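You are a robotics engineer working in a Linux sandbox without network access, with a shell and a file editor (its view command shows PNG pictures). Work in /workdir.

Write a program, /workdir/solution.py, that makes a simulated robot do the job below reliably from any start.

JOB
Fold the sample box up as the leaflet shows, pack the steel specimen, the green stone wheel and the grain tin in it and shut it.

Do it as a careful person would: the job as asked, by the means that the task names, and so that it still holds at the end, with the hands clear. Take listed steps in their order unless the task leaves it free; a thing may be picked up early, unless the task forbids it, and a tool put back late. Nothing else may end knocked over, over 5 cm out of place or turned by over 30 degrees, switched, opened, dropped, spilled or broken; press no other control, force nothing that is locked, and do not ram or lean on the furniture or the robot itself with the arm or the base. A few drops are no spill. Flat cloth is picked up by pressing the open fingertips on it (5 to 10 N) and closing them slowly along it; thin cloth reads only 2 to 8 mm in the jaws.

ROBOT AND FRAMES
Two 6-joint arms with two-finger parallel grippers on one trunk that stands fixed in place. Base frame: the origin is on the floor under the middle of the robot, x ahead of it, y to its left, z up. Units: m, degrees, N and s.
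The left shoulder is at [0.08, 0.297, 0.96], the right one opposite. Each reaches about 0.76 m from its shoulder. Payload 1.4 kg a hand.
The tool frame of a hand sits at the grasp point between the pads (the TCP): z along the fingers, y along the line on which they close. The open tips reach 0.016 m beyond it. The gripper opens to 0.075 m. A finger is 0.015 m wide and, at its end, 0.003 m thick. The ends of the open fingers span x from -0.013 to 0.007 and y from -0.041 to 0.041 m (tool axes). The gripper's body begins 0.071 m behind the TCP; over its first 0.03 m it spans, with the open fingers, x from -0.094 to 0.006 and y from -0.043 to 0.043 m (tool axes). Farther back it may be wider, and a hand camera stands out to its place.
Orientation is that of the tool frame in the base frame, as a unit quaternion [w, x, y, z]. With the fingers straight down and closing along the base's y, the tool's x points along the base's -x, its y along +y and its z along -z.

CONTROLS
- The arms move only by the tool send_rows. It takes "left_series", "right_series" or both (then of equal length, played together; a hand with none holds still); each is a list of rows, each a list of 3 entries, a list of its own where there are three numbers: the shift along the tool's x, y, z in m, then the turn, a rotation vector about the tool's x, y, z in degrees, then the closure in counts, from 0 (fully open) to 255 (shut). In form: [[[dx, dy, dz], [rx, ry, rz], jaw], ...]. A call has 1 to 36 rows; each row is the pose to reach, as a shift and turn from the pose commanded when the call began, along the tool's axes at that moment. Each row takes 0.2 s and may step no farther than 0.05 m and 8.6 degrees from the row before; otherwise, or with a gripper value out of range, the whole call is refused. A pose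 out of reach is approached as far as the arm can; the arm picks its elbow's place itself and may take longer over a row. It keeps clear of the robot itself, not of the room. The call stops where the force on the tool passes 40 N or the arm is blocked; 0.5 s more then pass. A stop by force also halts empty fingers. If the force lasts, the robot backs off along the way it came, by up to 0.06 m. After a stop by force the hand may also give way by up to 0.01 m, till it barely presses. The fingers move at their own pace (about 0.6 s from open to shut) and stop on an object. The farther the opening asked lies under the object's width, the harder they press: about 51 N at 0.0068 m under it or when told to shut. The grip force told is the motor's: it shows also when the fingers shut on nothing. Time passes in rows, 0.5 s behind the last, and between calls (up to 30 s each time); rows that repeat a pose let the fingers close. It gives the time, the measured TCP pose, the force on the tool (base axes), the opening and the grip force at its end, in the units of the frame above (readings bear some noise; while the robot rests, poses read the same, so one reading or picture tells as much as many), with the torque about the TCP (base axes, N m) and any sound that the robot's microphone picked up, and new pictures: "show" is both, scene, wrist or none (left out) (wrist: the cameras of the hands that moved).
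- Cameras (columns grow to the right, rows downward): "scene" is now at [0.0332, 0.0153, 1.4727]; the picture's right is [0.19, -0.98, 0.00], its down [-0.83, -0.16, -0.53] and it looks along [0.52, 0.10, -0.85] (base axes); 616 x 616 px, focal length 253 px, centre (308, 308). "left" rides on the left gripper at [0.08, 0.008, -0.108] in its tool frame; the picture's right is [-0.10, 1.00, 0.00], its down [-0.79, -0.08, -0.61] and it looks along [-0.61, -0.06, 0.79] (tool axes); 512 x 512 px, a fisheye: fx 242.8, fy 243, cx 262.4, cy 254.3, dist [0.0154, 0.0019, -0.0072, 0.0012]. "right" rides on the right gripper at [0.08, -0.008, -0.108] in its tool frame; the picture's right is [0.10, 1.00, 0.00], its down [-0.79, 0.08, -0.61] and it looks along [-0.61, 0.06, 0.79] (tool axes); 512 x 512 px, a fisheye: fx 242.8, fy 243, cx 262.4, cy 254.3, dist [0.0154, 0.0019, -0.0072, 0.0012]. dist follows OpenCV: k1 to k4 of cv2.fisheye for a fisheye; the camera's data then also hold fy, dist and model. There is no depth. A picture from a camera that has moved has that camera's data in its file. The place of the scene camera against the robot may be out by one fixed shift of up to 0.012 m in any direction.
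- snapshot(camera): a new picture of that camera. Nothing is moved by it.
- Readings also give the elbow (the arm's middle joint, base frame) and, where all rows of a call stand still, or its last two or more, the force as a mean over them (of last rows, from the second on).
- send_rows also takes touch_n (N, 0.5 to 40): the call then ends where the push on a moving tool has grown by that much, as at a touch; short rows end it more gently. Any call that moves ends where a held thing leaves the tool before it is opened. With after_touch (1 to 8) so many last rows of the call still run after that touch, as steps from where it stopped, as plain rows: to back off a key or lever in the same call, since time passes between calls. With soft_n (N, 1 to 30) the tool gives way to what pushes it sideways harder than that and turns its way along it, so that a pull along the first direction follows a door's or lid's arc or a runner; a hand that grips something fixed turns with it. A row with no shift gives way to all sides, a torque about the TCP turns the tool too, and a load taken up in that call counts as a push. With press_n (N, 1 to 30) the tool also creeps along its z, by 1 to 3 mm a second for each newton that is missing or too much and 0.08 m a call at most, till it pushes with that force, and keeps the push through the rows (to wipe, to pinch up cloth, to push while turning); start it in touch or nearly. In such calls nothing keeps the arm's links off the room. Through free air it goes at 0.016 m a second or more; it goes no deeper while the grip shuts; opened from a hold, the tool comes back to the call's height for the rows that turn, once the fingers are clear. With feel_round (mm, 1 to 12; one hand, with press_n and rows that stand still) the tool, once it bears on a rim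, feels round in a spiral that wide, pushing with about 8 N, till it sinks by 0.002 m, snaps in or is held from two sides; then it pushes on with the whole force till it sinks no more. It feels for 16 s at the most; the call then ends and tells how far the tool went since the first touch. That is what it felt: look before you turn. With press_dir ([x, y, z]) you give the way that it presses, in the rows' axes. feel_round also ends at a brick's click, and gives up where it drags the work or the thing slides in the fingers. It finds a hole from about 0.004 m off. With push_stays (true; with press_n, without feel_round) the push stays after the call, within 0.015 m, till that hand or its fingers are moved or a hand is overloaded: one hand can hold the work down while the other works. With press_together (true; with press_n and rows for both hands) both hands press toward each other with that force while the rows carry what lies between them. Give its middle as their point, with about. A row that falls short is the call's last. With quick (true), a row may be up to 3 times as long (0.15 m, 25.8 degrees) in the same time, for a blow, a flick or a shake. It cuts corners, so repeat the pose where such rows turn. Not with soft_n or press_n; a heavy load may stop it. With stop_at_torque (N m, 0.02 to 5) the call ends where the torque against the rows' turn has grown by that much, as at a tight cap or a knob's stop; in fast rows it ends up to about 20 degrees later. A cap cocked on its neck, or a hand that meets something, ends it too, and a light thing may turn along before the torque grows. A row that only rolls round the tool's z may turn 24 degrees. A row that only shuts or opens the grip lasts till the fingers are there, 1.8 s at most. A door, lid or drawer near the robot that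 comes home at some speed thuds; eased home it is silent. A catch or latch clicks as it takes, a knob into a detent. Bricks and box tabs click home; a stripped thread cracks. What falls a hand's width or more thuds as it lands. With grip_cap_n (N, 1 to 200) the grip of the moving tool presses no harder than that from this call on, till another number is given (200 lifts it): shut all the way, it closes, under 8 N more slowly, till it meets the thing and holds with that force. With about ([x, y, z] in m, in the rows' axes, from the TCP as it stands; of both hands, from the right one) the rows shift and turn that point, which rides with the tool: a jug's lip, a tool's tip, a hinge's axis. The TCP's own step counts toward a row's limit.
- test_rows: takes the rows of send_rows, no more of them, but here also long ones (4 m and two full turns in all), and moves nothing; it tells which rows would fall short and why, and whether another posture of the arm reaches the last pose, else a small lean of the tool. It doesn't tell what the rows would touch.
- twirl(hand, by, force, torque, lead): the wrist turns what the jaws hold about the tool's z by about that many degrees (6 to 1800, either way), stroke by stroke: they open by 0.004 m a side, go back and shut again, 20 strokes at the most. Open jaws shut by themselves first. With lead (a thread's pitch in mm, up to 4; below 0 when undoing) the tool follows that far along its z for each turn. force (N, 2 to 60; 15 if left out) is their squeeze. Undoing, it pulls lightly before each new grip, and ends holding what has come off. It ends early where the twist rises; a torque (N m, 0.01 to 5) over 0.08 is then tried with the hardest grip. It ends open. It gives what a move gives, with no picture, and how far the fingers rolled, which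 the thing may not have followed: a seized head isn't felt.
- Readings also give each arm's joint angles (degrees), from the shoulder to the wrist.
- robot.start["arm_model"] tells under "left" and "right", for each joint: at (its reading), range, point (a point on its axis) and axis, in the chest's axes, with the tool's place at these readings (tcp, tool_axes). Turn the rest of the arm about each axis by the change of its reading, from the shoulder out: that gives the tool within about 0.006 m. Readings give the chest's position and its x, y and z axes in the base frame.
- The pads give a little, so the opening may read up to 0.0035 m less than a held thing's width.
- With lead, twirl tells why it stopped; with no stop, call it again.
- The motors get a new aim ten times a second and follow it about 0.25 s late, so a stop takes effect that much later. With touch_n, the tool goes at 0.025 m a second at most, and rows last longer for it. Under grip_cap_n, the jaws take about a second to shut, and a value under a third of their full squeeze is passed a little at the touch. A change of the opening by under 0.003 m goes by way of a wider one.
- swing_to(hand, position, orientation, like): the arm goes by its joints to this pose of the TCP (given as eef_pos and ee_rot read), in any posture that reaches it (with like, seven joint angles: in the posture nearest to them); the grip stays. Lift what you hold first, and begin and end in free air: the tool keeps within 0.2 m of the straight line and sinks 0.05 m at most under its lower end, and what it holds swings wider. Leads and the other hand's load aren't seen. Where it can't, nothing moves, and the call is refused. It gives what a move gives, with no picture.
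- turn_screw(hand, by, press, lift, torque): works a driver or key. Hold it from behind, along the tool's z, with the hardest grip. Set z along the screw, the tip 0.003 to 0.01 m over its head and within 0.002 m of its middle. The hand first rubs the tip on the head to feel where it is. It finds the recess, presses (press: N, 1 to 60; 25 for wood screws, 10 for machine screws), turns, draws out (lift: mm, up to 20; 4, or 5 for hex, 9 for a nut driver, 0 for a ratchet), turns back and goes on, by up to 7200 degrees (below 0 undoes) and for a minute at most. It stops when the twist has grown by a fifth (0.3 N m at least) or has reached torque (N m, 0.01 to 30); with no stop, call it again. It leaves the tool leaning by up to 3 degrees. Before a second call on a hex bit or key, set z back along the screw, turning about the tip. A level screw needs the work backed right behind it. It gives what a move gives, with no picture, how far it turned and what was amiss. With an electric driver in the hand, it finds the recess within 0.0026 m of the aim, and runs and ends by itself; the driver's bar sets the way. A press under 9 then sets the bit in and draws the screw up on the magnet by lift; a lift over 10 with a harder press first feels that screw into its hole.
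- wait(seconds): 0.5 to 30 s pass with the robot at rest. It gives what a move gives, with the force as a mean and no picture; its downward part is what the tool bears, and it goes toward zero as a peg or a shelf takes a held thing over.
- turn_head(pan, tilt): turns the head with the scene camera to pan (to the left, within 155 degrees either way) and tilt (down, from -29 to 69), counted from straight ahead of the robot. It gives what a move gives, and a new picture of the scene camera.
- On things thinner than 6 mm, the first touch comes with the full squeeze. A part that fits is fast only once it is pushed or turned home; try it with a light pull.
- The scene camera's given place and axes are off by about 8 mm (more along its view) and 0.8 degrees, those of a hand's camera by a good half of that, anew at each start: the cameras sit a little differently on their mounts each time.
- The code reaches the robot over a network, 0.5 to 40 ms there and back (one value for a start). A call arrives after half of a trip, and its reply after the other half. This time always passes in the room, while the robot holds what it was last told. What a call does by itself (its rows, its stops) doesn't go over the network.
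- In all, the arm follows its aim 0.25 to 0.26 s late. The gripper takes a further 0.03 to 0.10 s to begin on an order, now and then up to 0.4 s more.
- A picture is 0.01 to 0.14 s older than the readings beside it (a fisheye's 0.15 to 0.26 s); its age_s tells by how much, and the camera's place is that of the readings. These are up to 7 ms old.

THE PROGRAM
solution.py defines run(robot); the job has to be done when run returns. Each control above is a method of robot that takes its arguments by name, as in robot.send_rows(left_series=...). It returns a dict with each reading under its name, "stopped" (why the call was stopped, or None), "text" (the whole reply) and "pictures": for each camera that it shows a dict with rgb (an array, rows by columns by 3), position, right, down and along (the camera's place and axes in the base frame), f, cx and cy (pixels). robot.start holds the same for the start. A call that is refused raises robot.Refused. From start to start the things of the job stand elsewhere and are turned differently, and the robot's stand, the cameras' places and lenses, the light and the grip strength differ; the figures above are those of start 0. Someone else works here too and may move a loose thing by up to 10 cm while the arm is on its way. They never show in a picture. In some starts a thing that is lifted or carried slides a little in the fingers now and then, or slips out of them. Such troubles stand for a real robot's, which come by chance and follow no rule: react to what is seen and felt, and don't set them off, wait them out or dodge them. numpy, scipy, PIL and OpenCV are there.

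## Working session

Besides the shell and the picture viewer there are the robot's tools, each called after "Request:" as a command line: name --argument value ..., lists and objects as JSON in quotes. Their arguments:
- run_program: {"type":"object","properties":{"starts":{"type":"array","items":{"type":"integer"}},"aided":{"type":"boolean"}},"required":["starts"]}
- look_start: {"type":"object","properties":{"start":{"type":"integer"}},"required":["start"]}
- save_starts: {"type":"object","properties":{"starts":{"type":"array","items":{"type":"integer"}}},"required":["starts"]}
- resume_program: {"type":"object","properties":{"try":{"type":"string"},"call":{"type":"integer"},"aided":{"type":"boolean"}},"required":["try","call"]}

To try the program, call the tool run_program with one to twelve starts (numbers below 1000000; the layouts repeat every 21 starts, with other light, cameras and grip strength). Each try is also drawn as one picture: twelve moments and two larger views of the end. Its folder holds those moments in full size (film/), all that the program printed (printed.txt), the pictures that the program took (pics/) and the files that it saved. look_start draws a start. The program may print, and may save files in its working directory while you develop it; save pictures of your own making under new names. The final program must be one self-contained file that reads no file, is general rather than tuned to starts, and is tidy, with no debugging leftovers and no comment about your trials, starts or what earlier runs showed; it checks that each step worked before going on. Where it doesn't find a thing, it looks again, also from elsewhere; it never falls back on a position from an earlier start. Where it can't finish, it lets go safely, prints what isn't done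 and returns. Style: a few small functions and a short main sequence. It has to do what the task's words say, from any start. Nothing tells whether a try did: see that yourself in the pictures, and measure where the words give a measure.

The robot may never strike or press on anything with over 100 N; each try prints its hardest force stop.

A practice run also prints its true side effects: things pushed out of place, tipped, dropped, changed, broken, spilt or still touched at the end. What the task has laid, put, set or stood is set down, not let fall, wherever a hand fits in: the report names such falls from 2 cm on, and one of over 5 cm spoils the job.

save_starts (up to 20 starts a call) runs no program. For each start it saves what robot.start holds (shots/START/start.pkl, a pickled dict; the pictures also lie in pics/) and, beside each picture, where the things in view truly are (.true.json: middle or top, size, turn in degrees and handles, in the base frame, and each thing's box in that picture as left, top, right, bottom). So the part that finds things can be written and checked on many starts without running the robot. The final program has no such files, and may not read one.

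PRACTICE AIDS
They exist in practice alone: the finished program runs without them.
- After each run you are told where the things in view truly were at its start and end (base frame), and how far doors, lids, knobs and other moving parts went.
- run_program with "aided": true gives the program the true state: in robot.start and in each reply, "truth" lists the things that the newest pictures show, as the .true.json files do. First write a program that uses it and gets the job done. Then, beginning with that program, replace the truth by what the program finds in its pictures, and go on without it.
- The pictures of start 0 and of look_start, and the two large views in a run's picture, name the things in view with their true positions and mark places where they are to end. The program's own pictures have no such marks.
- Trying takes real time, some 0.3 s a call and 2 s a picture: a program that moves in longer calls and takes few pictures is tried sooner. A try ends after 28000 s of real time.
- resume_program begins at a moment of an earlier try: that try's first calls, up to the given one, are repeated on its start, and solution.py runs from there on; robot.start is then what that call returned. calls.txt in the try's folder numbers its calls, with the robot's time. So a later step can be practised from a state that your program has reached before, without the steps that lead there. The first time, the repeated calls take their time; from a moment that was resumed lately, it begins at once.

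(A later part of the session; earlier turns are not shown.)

Request:
run_program --starts '[16,20,38,56,42,43,44,45]'

```text
start 16: the program ran to its end; ended at 576 s after 309 calls; force stops 0; side effects: none; picture: runs/081_start16/film.png
truly, at the start (base frame, m): sample box middle [0.47, 0.091, 0.741], turned 176.0 degrees; steel specimen middle [0.321, -0.18, 0.75], turned 7.0 degrees; sample box inside top [0.47, 0.09, 0.743], turned 176.0 degrees; green stone wheel middle [0.616, -0.236, 0.749], turned -136.0 degrees; grain tin middle [0.358, 0.422, 0.749], turned 2.0 degrees; sample box right front ear middle [0.372, 0.196, 0.741], turned to -0.0 degrees (shut 90.0, open 0.0); sample box right lid wing middle [0.361, -0.09, 0.741], turned to 0.0 degrees (shut 90.0, open 0.0); sample box right side middle [0.365, 0.099, 0.741], turned to -0.0 degrees (shut 90.0, open 0.0); sample box right back ear middle [0.358, 0.004, 0.741], turned to 0.0 degrees (shut 90.0, open 0.0); sample box front wall middle [0.477, 0.187, 0.741], turned to -0.0 degrees (shut 90.0, open 0.0); sample box wall top middle [0.479, 0.214, 0.741], turned to -0.0 degrees (shut 90.0, open 0.0); sample box lid middle [0.457, -0.094, 0.741], turned to 0.0 degrees (shut 90.0, open 0.0); sample box inner wall middle [0.481, 0.241, 0.741], turned to 0.0 degrees (shut 90.0, open 0.0); sample box lid flap middle [0.45, -0.18, 0.741], turned to 0.0 degrees (shut 90.0, open 0.0); sample box back wall middle [0.463, -0.004, 0.741], turned to -0.0 degrees (shut 90.0, open 0.0); sample box left front ear middle [0.582, 0.181, 0.741], turned to -0.0 degrees (shut 90.0, open 0.0)
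truly, at the end (base frame, m): sample box wall top middle [0.396, 0.102, 0.79], turned to 84.1 degrees (shut 90.0, open 0.0); sample box front wall middle [0.396, 0.105, 0.766], turned to 89.4 degrees (shut 90.0, open 0.0); sample box inner wall middle [0.396, 0.098, 0.767], turned to 95.0 degrees (shut 90.0, open 0.0); sample box lid flap middle [0.396, 0.093, 0.766], turned to 85.4 degrees (shut 90.0, open 0.0); sample box right side middle [0.312, 0.036, 0.766], turned to 89.8 degrees (shut 90.0, open 0.0); sample box right lid wing middle [0.315, 0.031, 0.769], turned to 87.8 degrees (shut 90.0, open 0.0); sample box lid middle [0.393, 0.026, 0.787], turned to 94.3 degrees (shut 90.0, open 0.0); sample box right back ear middle [0.336, -0.033, 0.766], turned to 89.4 degrees (shut 90.0, open 0.0); sample box left side middle [0.475, 0.03, 0.766], turned to 89.8 degrees (shut 90.0, open 0.0); sample box back wall middle [0.391, -0.039, 0.766], turned to 87.5 degrees (shut 90.0, open 0.0)
truly, parts that move: sample box right front ear turns from 90 (shut) to 0 (open) degrees: -0 at the start, -39.4 to 141.7 on the way, 89.6 at the end; sample box right lid wing turns from 90 (shut) to 0 (open) degrees: 0 at the start, 0 to 153.3 on the way, 87.8 at the end; sample box right side turns from 90 (shut) to 0 (open) degrees: -0 at the start, -0 to 151.3 on the way, 89.8 at the end; sample box right back ear turns from 90 (shut) to 0 (open) degrees: 0 at the start, -39.9 to 151.7 on the way, 89.4 at the end; sample box front wall turns from 90 (shut) to 0 (open) degrees: -0 at the start, -0.7 to 92.2 on the way, 89.4 at the end; sample box wall top turns from 90 (shut) to 0 (open) degrees: -0 at the start, -0 to 97.4 on the way, 84.1 at the end; sample box lid turns from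 90 (shut) to 0 (open) degrees: 0 at the start, -4.7 to 94.3 on the way, 94.3 at the end; sample box inner wall turns from 90 (shut) to 0 (open) degrees: 0 at the start, 0 to 107.7 on the way, 95 at the end

start 20: the program ran to its end; ended at 586 s after 325 calls; force stops 0; side effects: none; picture: runs/081_start20/film.png
truly, at the start (base frame, m): sample box middle [0.445, -0.086, 0.741], turned 28.0 degrees; steel specimen middle [0.358, -0.457, 0.75], turned 131.0 degrees; sample box inside top [0.444, -0.085, 0.743], turned 28.0 degrees; green stone wheel middle [0.359, -0.324, 0.749], turned -122.0 degrees; grain tin middle [0.368, 0.315, 0.749], turned 25.0 degrees; sample box left lid wing middle [0.272, 0.036, 0.741], turned to 0.0 degrees (shut 90.0, open 0.0); sample box left back ear middle [0.307, -0.051, 0.741], turned to 0.0 degrees (shut 90.0, open 0.0); sample box lid middle [0.357, 0.078, 0.741], turned to -0.0 degrees (shut 90.0, open 0.0); sample box back wall middle [0.4, -0.001, 0.741], turned to -0.0 degrees (shut 90.0, open 0.0); sample box lid flap middle [0.317, 0.154, 0.741], turned to 0.0 degrees (shut 90.0, open 0.0); sample box left front ear middle [0.397, -0.222, 0.741], turned to -0.0 degrees (shut 90.0, open 0.0); sample box left side middle [0.352, -0.136, 0.741], turned to -0.0 degrees (shut 90.0, open 0.0); sample box right lid wing middle [0.44, 0.126, 0.741], turned to 0.0 degrees (shut 90.0, open 0.0); sample box inner wall middle [0.515, -0.219, 0.741], turned to 0.0 degrees (shut 90.0, open 0.0); sample box wall top middle [0.503, -0.195, 0.741], turned to -0.0 degrees (shut 90.0, open 0.0); sample box right back ear middle [0.493, 0.047, 0.741], turned to 0.0 degrees (shut 90.0, open 0.0)
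truly, at the end (base frame, m): sample box middle [0.401, -0.029, 0.741], turned 1.0 degrees; steel specimen middle [0.393, 0.01, 0.753], turned -179.0 degrees; sample box inside top [0.401, -0.027, 0.743], turned 1.0 degrees; green stone wheel middle [0.363, -0.044, 0.752], turned -59.0 degrees; grain tin middle [0.43, -0.037, 0.752], turned 19.0 degrees; sample box wall top middle [0.402, -0.097, 0.79], turned to 83.9 degrees (shut 90.0, open 0.0); sample box left front ear middle [0.35, -0.098, 0.766], turned to 89.6 degrees (shut 90.0, open 0.0); sample box front wall middle [0.402, -0.101, 0.766], turned to 89.4 degrees (shut 90.0, open 0.0); sample box inner wall middle [0.402, -0.093, 0.767], turned to 95.2 degrees (shut 90.0, open 0.0); sample box left side middle [0.319, -0.03, 0.766], turned to 89.7 degrees (shut 90.0, open 0.0); sample box left lid wing middle [0.323, -0.026, 0.77], turned to 87.9 degrees (shut 90.0, open 0.0); sample box lid middle [0.401, -0.022, 0.788], turned to 94.1 degrees (shut 90.0, open 0.0); sample box left back ear middle [0.345, 0.039, 0.766], turned to 89.4 degrees (shut 90.0, open 0.0); sample box back wall middle [0.399, 0.044, 0.766], turned to 87.5 degrees (shut 90.0, open 0.0); sample box right side middle [0.482, -0.027, 0.766], turned to 89.9 degrees (shut 90.0, open 0.0); sample box right lid wing middle [0.478, -0.023, 0.77], turned to 90.1 degrees (shut 90.0, open 0.0)
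truly, parts that move: sample box left lid wing turns from 90 (shut) to 0 (open) degrees: 0 at the start, 0 to 152.5 on the way, 87.9 at the end; sample box left back ear turns from 90 (shut) to 0 (open) degrees: 0 at the start, -38.8 to 152.2 on the way, 89.4 at the end; sample box lid turns from 90 (shut) to 0 (open) degrees: -0 at the start, -5.1 to 94.1 on the way, 94.1 at the end; sample box back wall turns from 90 (shut) to 0 (open) degrees: -0 at the start, -6.4 to 90.5 on the way, 87.5 at the end; sample box lid flap turns from 90 (shut) to 0 (open) degrees: 0 at the start, 0 to 111.4 on the way, 85.6 at the end; sample box left front ear turns from 90 (shut) to 0 (open) degrees: -0 at the start, -38.2 to 141.8 on the way, 89.6 at the end; sample box left side turns from 90 (shut) to 0 (open) degrees: -0 at the start, -0 to 151 on the way, 89.7 at the end; sample box right lid wing turns from 90 (shut) to 0 (open) degrees: 0 at the start, 0 to 155.8 on the way, 90.1 at the end

start 38: the program ran to its end; ended at 580 s after 313 calls; force stops 0; side effects: none; picture: runs/081_start38/film.png
truly, at the start (base frame, m): sample box middle [0.436, -0.053, 0.741], turned -178.0 degrees; steel specimen middle [0.344, -0.347, 0.75], turned -58.0 degrees; sample box inside top [0.436, -0.055, 0.743], turned -178.0 degrees; green stone wheel middle [0.662, -0.234, 0.749], turned 145.0 degrees; grain tin middle [0.41, 0.339, 0.749], turned -21.0 degrees; sample box right lid wing middle [0.348, -0.246, 0.741], turned to 0.0 degrees (shut 90.0, open 0.0); sample box right back ear middle [0.334, -0.152, 0.741], turned to 0.0 degrees (shut 90.0, open 0.0); sample box right front ear middle [0.327, 0.041, 0.741], turned to -0.0 degrees (shut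 90.0, open 0.0); sample box lid middle [0.443, -0.239, 0.741], turned to 0.0 degrees (shut 90.0, open 0.0); sample box inner wall middle [0.43, 0.097, 0.741], turned to 0.0 degrees (shut 90.0, open 0.0); sample box wall top middle [0.431, 0.07, 0.741], turned to -0.0 degrees (shut 90.0, open 0.0); sample box back wall middle [0.439, -0.149, 0.741], turned to -0.0 degrees (shut 90.0, open 0.0); sample box front wall middle [0.432, 0.043, 0.741], turned to -0.0 degrees (shut 90.0, open 0.0); sample box lid flap middle [0.446, -0.325, 0.741], turned to 0.0 degrees (shut 90.0, open 0.0); sample box right side middle [0.33, -0.057, 0.741], turned to -0.0 degrees (shut 90.0, open 0.0); sample box left lid wing middle [0.538, -0.239, 0.741], turned to 0.0 degrees (shut 90.0, open 0.0)
truly, at the end (base frame, m): sample box middle [0.399, 0.072, 0.741], turned -176.0 degrees; sample box wall top middle [0.395, 0.14, 0.79], turned to 85.6 degrees (shut 90.0, open 0.0); sample box front wall middle [0.394, 0.143, 0.766], turned to 89.4 degrees (shut 90.0, open 0.0); sample box inner wall middle [0.395, 0.136, 0.766], turned to 93.5 degrees (shut 90.0, open 0.0); sample box lid flap middle [0.395, 0.132, 0.767], turned to 85.8 degrees (shut 90.0, open 0.0); sample box right side middle [0.318, 0.067, 0.766], turned to 89.7 degrees (shut 90.0, open 0.0); sample box right lid wing middle [0.322, 0.062, 0.77], turned to 88.6 degrees (shut 90.0, open 0.0); sample box lid middle [0.399, 0.065, 0.788], turned to 93.9 degrees (shut 90.0, open 0.0); sample box left side middle [0.48, 0.077, 0.766], turned to 89.9 degrees (shut 90.0, open 0.0); sample box right back ear middle [0.349, 0.0, 0.766], turned to 89.4 degrees (shut 90.0, open 0.0); sample box back wall middle [0.404, -0.001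, 0.766], turned to 87.4 degrees (shut 90.0, open 0.0)
truly, parts that move: sample box right lid wing turns from 90 (shut) to 0 (open) degrees: 0 at the start, 0 to 153.4 on the way, 88.6 at the end; sample box right back ear turns from 90 (shut) to 0 (open) degrees: 0 at the start, -34.4 to 151.7 on the way, 89.4 at the end; sample box right front ear turns from 90 (shut) to 0 (open) degrees: -0 at the start, -33.9 to 142.1 on the way, 89.6 at the end; sample box lid turns from 90 (shut) to 0 (open) degrees: 0 at the start, -4.4 to 93.9 on the way, 93.9 at the end; sample box inner wall turns from 90 (shut) to 0 (open) degrees: 0 at the start, 0 to 108.9 on the way, 93.5 at the end; sample box wall top turns from 90 (shut) to 0 (open) degrees: -0 at the start, -0 to 97.5 on the way, 85.6 at the end; sample box back wall turns from 90 (shut) to 0 (open) degrees: -0 at the start, -6.9 to 90.5 on the way, 87.4 at the end; sample box front wall turns from 90 (shut) to 0 (open) degrees: -0 at the start, -1.1 to 91.8 on the way, 89.4 at the end

start 56: the program ran to its end; ended at 558 s after 305 calls; force stops 0; side effects: none; picture: runs/081_start56/film.png
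truly, at the start (base frame, m): sample box middle [0.307, -0.033, 0.741], turned 0.0 degrees; steel specimen middle [0.213, -0.239, 0.75], turned 86.0 degrees; sample box inside top [0.307, -0.031, 0.743], turned 0.0 degrees; green stone wheel middle [0.581, -0.265, 0.749], turned 174.0 degrees; grain tin middle [0.338, 0.39, 0.749], turned -118.0 degrees; sample box back wall middle [0.306, 0.063, 0.741], turned to -0.0 degrees (shut 90.0, open 0.0); sample box lid middle [0.306, 0.153, 0.741], turned to -0.0 degrees (shut 90.0, open 0.0); sample box right back ear middle [0.412, 0.063, 0.741], turned to 0.0 degrees (shut 90.0, open 0.0); sample box right lid wing middle [0.401, 0.157, 0.741], turned to 0.0 degrees (shut 90.0, open 0.0); sample box inner wall middle [0.307, -0.183, 0.741], turned to 0.0 degrees (shut 90.0, open 0.0); sample box wall top middle [0.307, -0.156, 0.741], turned to -0.0 degrees (shut 90.0, open 0.0); sample box left back ear middle [0.201, 0.062, 0.741], turned to 0.0 degrees (shut 90.0, open 0.0); sample box front wall middle [0.307, -0.129, 0.741], turned to -0.0 degrees (shut 90.0, open 0.0); sample box left lid wing middle [0.211, 0.156, 0.741], turned to 0.0 degrees (shut 90.0, open 0.0); sample box right front ear middle [0.412, -0.13, 0.741], turned to -0.0 degrees (shut 90.0, open 0.0); sample box right side middle [0.412, -0.033, 0.741], turned to -0.0 degrees (shut 90.0, open 0.0)
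truly, at the end (base frame, m): sample box middle [0.387, -0.056, 0.741], turned -3.0 degrees; steel specimen middle [0.383, -0.024, 0.753], turned 177.0 degrees; sample box inside top [0.387, -0.054, 0.743], turned -3.0 degrees; green stone wheel middle [0.347, -0.069, 0.752], turned 157.0 degrees; grain tin middle [0.417, -0.065, 0.752], turned -160.0 degrees; sample box wall top middle [0.383, -0.125, 0.79], turned to 84.0 degrees (shut 90.0, open 0.0); sample box left front ear middle [0.331, -0.121, 0.766], turned to 89.6 degrees (shut 90.0, open 0.0); sample box front wall middle [0.383, -0.128, 0.766], turned to 89.4 degrees (shut 90.0, open 0.0); sample box inner wall middle [0.383, -0.121, 0.767], turned to 95.1 degrees (shut 90.0, open 0.0); sample box left side middle [0.305, -0.052, 0.766], turned to 89.7 degrees (shut 90.0, open 0.0); sample box left lid wing middle [0.31, -0.047, 0.769], turned to 89.0 degrees (shut 90.0, open 0.0); sample box lid middle [0.387, -0.049, 0.787], turned to 94.3 degrees (shut 90.0, open 0.0); sample box left back ear middle [0.336, 0.015, 0.766], turned to 89.4 degrees (shut 90.0, open 0.0); sample box back wall middle [0.391, 0.016, 0.766], turned to 87.5 degrees (shut 90.0, open 0.0); sample box right side middle [0.468, -0.061, 0.766], turned to 89.7 degrees (shut 90.0, open 0.0); sample box right lid wing middle [0.464, -0.056, 0.769], turned to 89.3 degrees (shut 90.0, open 0.0)
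truly, parts that move: sample box back wall turns from 90 (shut) to 0 (open) degrees: -0 at the start, -6.2 to 90.5 on the way, 87.5 at the end; sample box lid turns from 90 (shut) to 0 (open) degrees: -0 at the start, -5.1 to 94.3 on the way, 94.3 at the end; sample box right back ear turns from 90 (shut) to 0 (open) degrees: 0 at the start, -37.4 to 151.4 on the way, 90.1 at the end; sample box right lid wing turns from 90 (shut) to 0 (open) degrees: 0 at the start, 0 to 155.2 on the way, 89.3 at the end; sample box inner wall turns from 90 (shut) to 0 (open) degrees: 0 at the start, 0 to 108.2 on the way, 95.1 at the end; sample box wall top turns from 90 (shut) to 0 (open) degrees: -0 at the start, -0 to 97.1 on the way, 84 at the end; sample box left back ear turns from 90 (shut) to 0 (open) degrees: 0 at the start, -38.3 to 151.2 on the way, 89.4 at the end; sample box front wall turns from 90 (shut) to 0 (open) degrees: -0 at the start, -0.3 to 92 on the way, 89.4 at the end

start 42: the program ran to its end; ended at 553 s after 302 calls; force stops 0; side effects: none; picture: runs/081_start42/film.png
truly, at the start (base frame, m): sample box middle [0.495, 0.217, 0.741], turned 147.0 degrees; steel specimen middle [0.62, -0.164, 0.75], turned -50.0 degrees; sample box inside top [0.494, 0.215, 0.743], turned 147.0 degrees; green stone wheel middle [0.452, -0.206, 0.749], turned -73.0 degrees; grain tin middle [0.541, 0.446, 0.749], turned 117.0 degrees; sample box lid flap middle [0.349, -0.013, 0.741], turned to 0.0 degrees (shut 90.0, open 0.0); sample box right back ear middle [0.355, 0.193, 0.741], turned to 0.0 degrees (shut 90.0, open 0.0); sample box right side middle [0.406, 0.274, 0.741], turned to 0.0 degrees (shut 90.0, open 0.0); sample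 box right lid wing middle [0.313, 0.109, 0.741], turned to 0.0 degrees (shut 90.0, open 0.0); sample box lid middle [0.395, 0.06, 0.741], turned to -0.0 degrees (shut 90.0, open 0.0); sample box right front ear middle [0.458, 0.356, 0.741], turned to -0.0 degrees (shut 90.0, open 0.0); sample box back wall middle [0.443, 0.136, 0.741], turned to -0.0 degrees (shut 90.0, open 0.0); sample box left lid wing middle [0.473, 0.006, 0.741], turned to 0.0 degrees (shut 90.0, open 0.0); sample box front wall middle [0.546, 0.298, 0.741], turned to -0.0 degrees (shut 90.0, open 0.0); sample box wall top middle [0.561, 0.321, 0.741], turned to -0.0 degrees (shut 90.0, open 0.0); sample box left back ear middle [0.533, 0.08, 0.741], turned to 0.0 degrees (shut 90.0, open 0.0)
truly, at the end (base frame, m): sample box wall top middle [0.4, 0.122, 0.79], turned to 84.6 degrees (shut 90.0, open 0.0); sample box front wall middle [0.4, 0.125, 0.766], turned to 89.4 degrees (shut 90.0, open 0.0); sample box inner wall middle [0.4, 0.118, 0.766], turned to 94.5 degrees (shut 90.0, open 0.0); sample box lid flap middle [0.4, 0.113, 0.767], turned to 85.9 degrees (shut 90.0, open 0.0); sample box right side middle [0.319, 0.053, 0.766], turned to 89.7 degrees (shut 90.0, open 0.0); sample box right lid wing middle [0.323, 0.048, 0.77], turned to 87.8 degrees (shut 90.0, open 0.0); sample box lid middle [0.4, 0.046, 0.788], turned to 93.8 degrees (shut 90.0, open 0.0); sample box right back ear middle [0.346, -0.016, 0.766], turned to 89.4 degrees (shut 90.0, open 0.0); sample box left side middle [0.482, 0.053, 0.766], turned to 90.0 degrees (shut 90.0, open 0.0); sample box back wall middle [0.401, -0.02, 0.766], turned to 87.4 degrees (shut 90.0, open 0.0)
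truly, parts that move: sample box lid flap turns from 90 (shut) to 0 (open) degrees: 0 at the start, 0 to 113.2 on the way, 85.9 at the end; sample box right back ear turns from 90 (shut) to 0 (open) degrees: 0 at the start, -32.9 to 151.5 on the way, 89.4 at the end; sample box right side turns from 90 (shut) to 0 (open) degrees: 0 at the start, 0 to 149.6 on the way, 89.7 at the end; sample box right lid wing turns from 90 (shut) to 0 (open) degrees: 0 at the start, 0 to 152.8 on the way, 87.8 at the end; sample box lid turns from 90 (shut) to 0 (open) degrees: -0 at the start, -6.4 to 93.8 on the way, 93.8 at the end; sample box right front ear turns from 90 (shut) to 0 (open) degrees: -0 at the start, -32.3 to 142.7 on the way, 89.6 at the end; sample box back wall turns from 90 (shut) to 0 (open) degrees: -0 at the start, -3.9 to 90.5 on the way, 87.4 at the end; sample box left lid wing turns from 90 (shut) to 0 (open) degrees: 0 at the start, 0 to 155.5 on the way, 90.3 at the end

start 43: the program ran to its end; ended at 616 s after 336 calls; force stops 0; side effects: none; picture: runs/081_start43/film.png
truly, at the start (base frame, m): sample box middle [0.327, 0.007, 0.741], turned 151.0 degrees; steel specimen middle [0.34, -0.325, 0.75], turned 123.0 degrees; sample box inside top [0.327, 0.005, 0.743], turned 151.0 degrees; green stone wheel middle [0.448, -0.263, 0.749], turned 102.0 degrees; grain tin middle [0.252, 0.206, 0.749], turned -16.0 degrees; sample box left lid wing middle [0.321, -0.205, 0.741], turned to 0.0 degrees (shut 90.0, open 0.0); sample box left back ear middle [0.375, -0.127, 0.741], turned to 0.0 degrees (shut 90.0, open 0.0); sample box lid middle [0.238, -0.157, 0.741], turned to -0.0 degrees (shut 90.0, open 0.0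); sample box lid flap middle [0.197, -0.232, 0.741], turned to 0.0 degrees (shut 90.0, open 0.0); sample box right side middle [0.235, 0.057, 0.741], turned to -0.0 degrees (shut 90.0, open 0.0); sample box back wall middle [0.282, -0.077, 0.741], turned to -0.0 degrees (shut 90.0, open 0.0); sample box right front ear middle [0.281, 0.143, 0.741], turned to -0.0 degrees (shut 90.0, open 0.0); sample box right back ear middle [0.189, -0.026, 0.741], turned to 0.0 degrees (shut 90.0, open 0.0); sample box front wall middle [0.373, 0.091, 0.741], turned to -0.0 degrees (shut 90.0, open 0.0); sample box wall top middle [0.386, 0.115, 0.741], turned to -0.0 degrees (shut 90.0, open 0.0); sample box left side middle [0.42, -0.044, 0.741], turned to -0.0 degrees (shut 90.0, open 0.0)
truly, at the end (base frame, m): sample box wall top middle [0.385, 0.129, 0.79], turned to 85.7 degrees (shut 90.0, open 0.0); sample box front wall middle [0.385, 0.133, 0.766], turned to 89.4 degrees (shut 90.0, open 0.0); sample box inner wall middle [0.385, 0.126, 0.766], turned to 93.5 degrees (shut 90.0, open 0.0); sample box lid flap middle [0.385, 0.121, 0.766], turned to 85.5 degrees (shut 90.0, open 0.0); sample box right side middle [0.305, 0.059, 0.766], turned to 89.7 degrees (shut 90.0, open 0.0); sample box right lid wing middle [0.309, 0.055, 0.769], turned to 88.3 degrees (shut 90.0, open 0.0); sample box lid middle [0.386, 0.054, 0.787], turned to 94.2 degrees (shut 90.0, open 0.0); sample box left side middle [0.468, 0.062, 0.766], turned to 89.7 degrees (shut 90.0, open 0.0); sample box right back ear middle [0.333, -0.009, 0.766], turned to 89.4 degrees (shut 90.0, open 0.0); sample box back wall middle [0.388, -0.012, 0.766], turned to 87.5 degrees (shut 90.0, open 0.0)
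truly, parts that move: sample box left lid wing turns from 90 (shut) to 0 (open) degrees: 0 at the start, 0 to 156.4 on the way, 91 at the end; sample box left back ear turns from 90 (shut) to 0 (open) degrees: 0 at the start, -52.5 to 151.7 on the way, 88.6 at the end; sample box lid turns from 90 (shut) to 0 (open) degrees: -0 at the start, -7 to 94.2 on the way, 94.2 at the end; sample box lid flap turns from 90 (shut) to 0 (open) degrees: 0 at the start, 0 to 112 on the way, 85.5 at the end; sample box right side turns from 90 (shut) to 0 (open) degrees: -0 at the start, -0 to 151.5 on the way, 89.7 at the end; sample box back wall turns from 90 (shut) to 0 (open) degrees: -0 at the start, -5.6 to 90.5 on the way, 87.5 at the end; sample box right front ear turns from 90 (shut) to 0 (open) degrees: -0 at the start, -40.3 to 141.5 on the way, 89.6 at the end; sample box right back ear turns from 90 (shut) to 0 (open) degrees: 0 at the start, -40.8 to 151.9 on the way, 89.4 at the end

start 44: the program ran to its end; ended at 613 s after 334 calls; force stops 1, the hardest at 40 N; side effects: none; picture: runs/081_start44/film.png
truly, at the start (base frame, m): sample box middle [0.444, 0.047, 0.741], turned -27.0 degrees; steel specimen middle [0.344, -0.19, 0.75], turned 116.0 degrees; sample box inside top [0.444, 0.048, 0.743], turned -27.0 degrees; green stone wheel middle [0.439, -0.276, 0.749], turned -58.0 degrees; grain tin middle [0.371, 0.327, 0.749], turned -88.0 degrees; sample box left side middle [0.349, 0.094, 0.741], turned to -0.0 degrees (shut 90.0, open 0.0); sample box left back ear middle [0.392, 0.179, 0.741], turned to 0.0 degrees (shut 90.0, open 0.0); sample box left front ear middle [0.306, 0.007, 0.741], turned to -0.0 degrees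 (shut 90.0, open 0.0); sample box inner wall middle [0.376, -0.087, 0.741], turned to 0.0 degrees (shut 90.0, open 0.0); sample box wall top middle [0.388, -0.063, 0.741], turned to -0.0 degrees (shut 90.0, open 0.0); sample box front wall middle [0.401, -0.039, 0.741], turned to -0.0 degrees (shut 90.0, open 0.0); sample box right front ear middle [0.494, -0.087, 0.741], turned to -0.0 degrees (shut 90.0, open 0.0); sample box back wall middle [0.486, 0.133, 0.741], turned to -0.0 degrees (shut 90.0, open 0.0); sample box left lid wing middle [0.443, 0.259, 0.741], turned to 0.0 degrees (shut 90.0, open 0.0); sample box lid middle [0.527, 0.213, 0.741], turned to 0.0 degrees (shut 90.0, open 0.0); sample box right side middle [0.538, 0.0, 0.741], turned to -0.0 degrees (shut 90.0, open 0.0)
truly, at the end (base frame, m): sample box middle [0.388, -0.056, 0.741], turned -1.0 degrees; steel specimen middle [0.382, -0.023, 0.753], turned -180.0 degrees; sample box inside top [0.388, -0.054, 0.743], turned -1.0 degrees; green stone wheel middle [0.35, -0.069, 0.752], turned -1.0 degrees; grain tin middle [0.421, -0.067, 0.752], turned -100.0 degrees; sample box wall top middle [0.387, -0.124, 0.79], turned to 84.1 degrees (shut 90.0, open 0.0); sample box left front ear middle [0.334, -0.123, 0.766], turned to 89.6 degrees (shut 90.0, open 0.0); sample box front wall middle [0.387, -0.127, 0.766], turned to 89.4 degrees (shut 90.0, open 0.0); sample box inner wall middle [0.387, -0.12, 0.767], turned to 95.1 degrees (shut 90.0, open 0.0); sample box left side middle [0.306, -0.055, 0.766], turned to 89.6 degrees (shut 90.0, open 0.0); sample box left lid wing middle [0.31, -0.05, 0.769], turned to 88.1 degrees (shut 90.0, open 0.0); sample box lid middle [0.388, -0.048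, 0.787], turned to 94.4 degrees (shut 90.0, open 0.0); sample box left back ear middle [0.334, 0.014, 0.766], turned to 89.4 degrees (shut 90.0, open 0.0); sample box back wall middle [0.388, 0.017, 0.766], turned to 87.5 degrees (shut 90.0, open 0.0); sample box right side middle [0.469, -0.057, 0.766], turned to 89.8 degrees (shut 90.0, open 0.0); sample box right lid wing middle [0.464, -0.052, 0.769], turned to 90.3 degrees (shut 90.0, open 0.0)
truly, parts that move: sample box left side turns from 90 (shut) to 0 (open) degrees: -0 at the start, -0 to 151.8 on the way, 89.6 at the end; sample box left back ear turns from 90 (shut) to 0 (open) degrees: 0 at the start, -42.2 to 152 on the way, 89.4 at the end; sample box left front ear turns from 90 (shut) to 0 (open) degrees: -0 at the start, -41.7 to 141.2 on the way, 89.6 at the end; sample box inner wall turns from 90 (shut) to 0 (open) degrees: 0 at the start, 0 to 108.2 on the way, 95.1 at the end; sample box wall top turns from 90 (shut) to 0 (open) degrees: -0 at the start, -0 to 97.7 on the way, 84.1 at the end; sample box front wall turns from 90 (shut) to 0 (open) degrees: -0 at the start, -2.7 to 91.3 on the way, 89.4 at the end; sample box right front ear turns from 90 (shut) to 0 (open) degrees: -0 at the start, -53.5 to 141.5 on the way, 89.6 at the end; sample box back wall turns from 90 (shut) to 0 (open) degrees: -0 at the start, -6.1 to 90.5 on the way, 87.5 at the end

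start 45: the program ran to its end; ended at 597 s after 327 calls; force stops 0; side effects: none; picture: runs/081_start45/film.png
truly, at the start (base frame, m): sample box middle [0.37, 0.044, 0.741], turned -155.0 degrees; steel specimen middle [0.47, -0.364, 0.75], turned 123.0 degrees; sample box inside top [0.371, 0.042, 0.743], turned -155.0 degrees; green stone wheel middle [0.255, -0.16, 0.749], turned 13.0 degrees; grain tin middle [0.266, 0.233, 0.749], turned -144.0 degrees; sample box front wall middle [0.329, 0.131, 0.741], turned to -0.0 degrees (shut 90.0, open 0.0); sample box right back ear middle [0.315, -0.087, 0.741], turned to 0.0 degrees (shut 90.0, open 0.0); sample box wall top middle [0.318, 0.155, 0.741], turned to -0.0 degrees (shut 90.0, open 0.0); sample box right lid wing middle [0.365, -0.168, 0.741], turned to 0.0 degrees (shut 90.0, open 0.0); sample box right front ear middle [0.233, 0.087, 0.741], turned to -0.0 degrees (shut 90.0, open 0.0); sample box inner wall middle [0.306, 0.18, 0.741], turned to 0.0 degrees (shut 90.0, open 0.0); sample box right side middle [0.275, -0.001, 0.741], turned to -0.0 degrees (shut 90.0, open 0.0); sample box back wall middle [0.411, -0.043, 0.741], turned to -0.0 degrees (shut 90.0, open 0.0); sample box left front ear middle [0.424, 0.177, 0.741], turned to -0.0 degrees (shut 90.0, open 0.0); sample box lid middle [0.45, -0.125, 0.741], turned to 0.0 degrees (shut 90.0, open 0.0); sample box left side middle [0.466, 0.089, 0.741], turned to -0.0 degrees (shut 90.0, open 0.0)
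truly, at the end (base frame, m): sample box middle [0.385, 0.047, 0.741], turned 180.0 degrees; sample box wall top middle [0.385, 0.115, 0.79], turned to 83.9 degrees (shut 90.0, open 0.0); sample box front wall middle [0.385, 0.118, 0.766], turned to 89.4 degrees (shut 90.0, open 0.0); sample box inner wall middle [0.385, 0.111, 0.767], turned to 95.2 degrees (shut 90.0, open 0.0); sample box lid flap middle [0.385, 0.107, 0.767], turned to 85.7 degrees (shut 90.0, open 0.0); sample box right side middle [0.303, 0.047, 0.766], turned to 89.7 degrees (shut 90.0, open 0.0); sample box right lid wing middle [0.307, 0.042, 0.77], turned to 88.2 degrees (shut 90.0, open 0.0); sample box lid middle [0.385, 0.04, 0.788], turned to 94.0 degrees (shut 90.0, open 0.0); sample box right back ear middle [0.33, -0.022, 0.766], turned to 89.4 degrees (shut 90.0, open 0.0); sample box back wall middle [0.384, -0.026, 0.766], turned to 87.4 degrees (shut 90.0, open 0.0); sample box left side middle [0.466, 0.046, 0.766], turned to 89.7 degrees (shut 90.0, open 0.0)
truly, parts that move: sample box front wall turns from 90 (shut) to 0 (open) degrees: -0 at the start, -1.4 to 92.3 on the way, 89.4 at the end; sample box right back ear turns from 90 (shut) to 0 (open) degrees: 0 at the start, -34.6 to 151.5 on the way, 89.4 at the end; sample box wall top turns from 90 (shut) to 0 (open) degrees: -0 at the start, -0 to 97.3 on the way, 83.9 at the end; sample box right lid wing turns from 90 (shut) to 0 (open) degrees: 0 at the start, 0 to 152.2 on the way, 88.2 at the end; sample box right front ear turns from 90 (shut) to 0 (open) degrees: -0 at the start, -34 to 142.2 on the way, 89.6 at the end; sample box inner wall turns from 90 (shut) to 0 (open) degrees: 0 at the start, 0 to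 101 on the way, 95.2 at the end; sample box right side turns from 90 (shut) to 0 (open) degrees: -0 at the start, -0 to 150.1 on the way, 89.7 at the end; sample box back wall turns from 90 (shut) to 0 (open) degrees: -0 at the start, -6.4 to 90.5 on the way, 87.4 at the end
```

```bash
for d in /workdir/runs/081_*; do echo "$(basename $d): $(cat $d/printed.txt | head -3 | cut -c1-260)"; done
```

```text
081_start16: 
081_start20: 
081_start38: 
081_start42: 
081_start43: 
081_start44: 
081_start45: 
081_start56: 
```

```bash
cd /workdir; cmp solution.py /tmp/final_v1.py && echo same; wc solution.py; ls runs | tail -12; ls runs/081_start16
```

```text
same
 1617 10558 83758 solution.py
080_start19
080_start25
080_start32
080_start35
081_start16
081_start20
081_start38
081_start42
081_start43
081_start44
081_start45
081_start56
calls.txt
film
film.png
pics
printed.txt
solution.py
```

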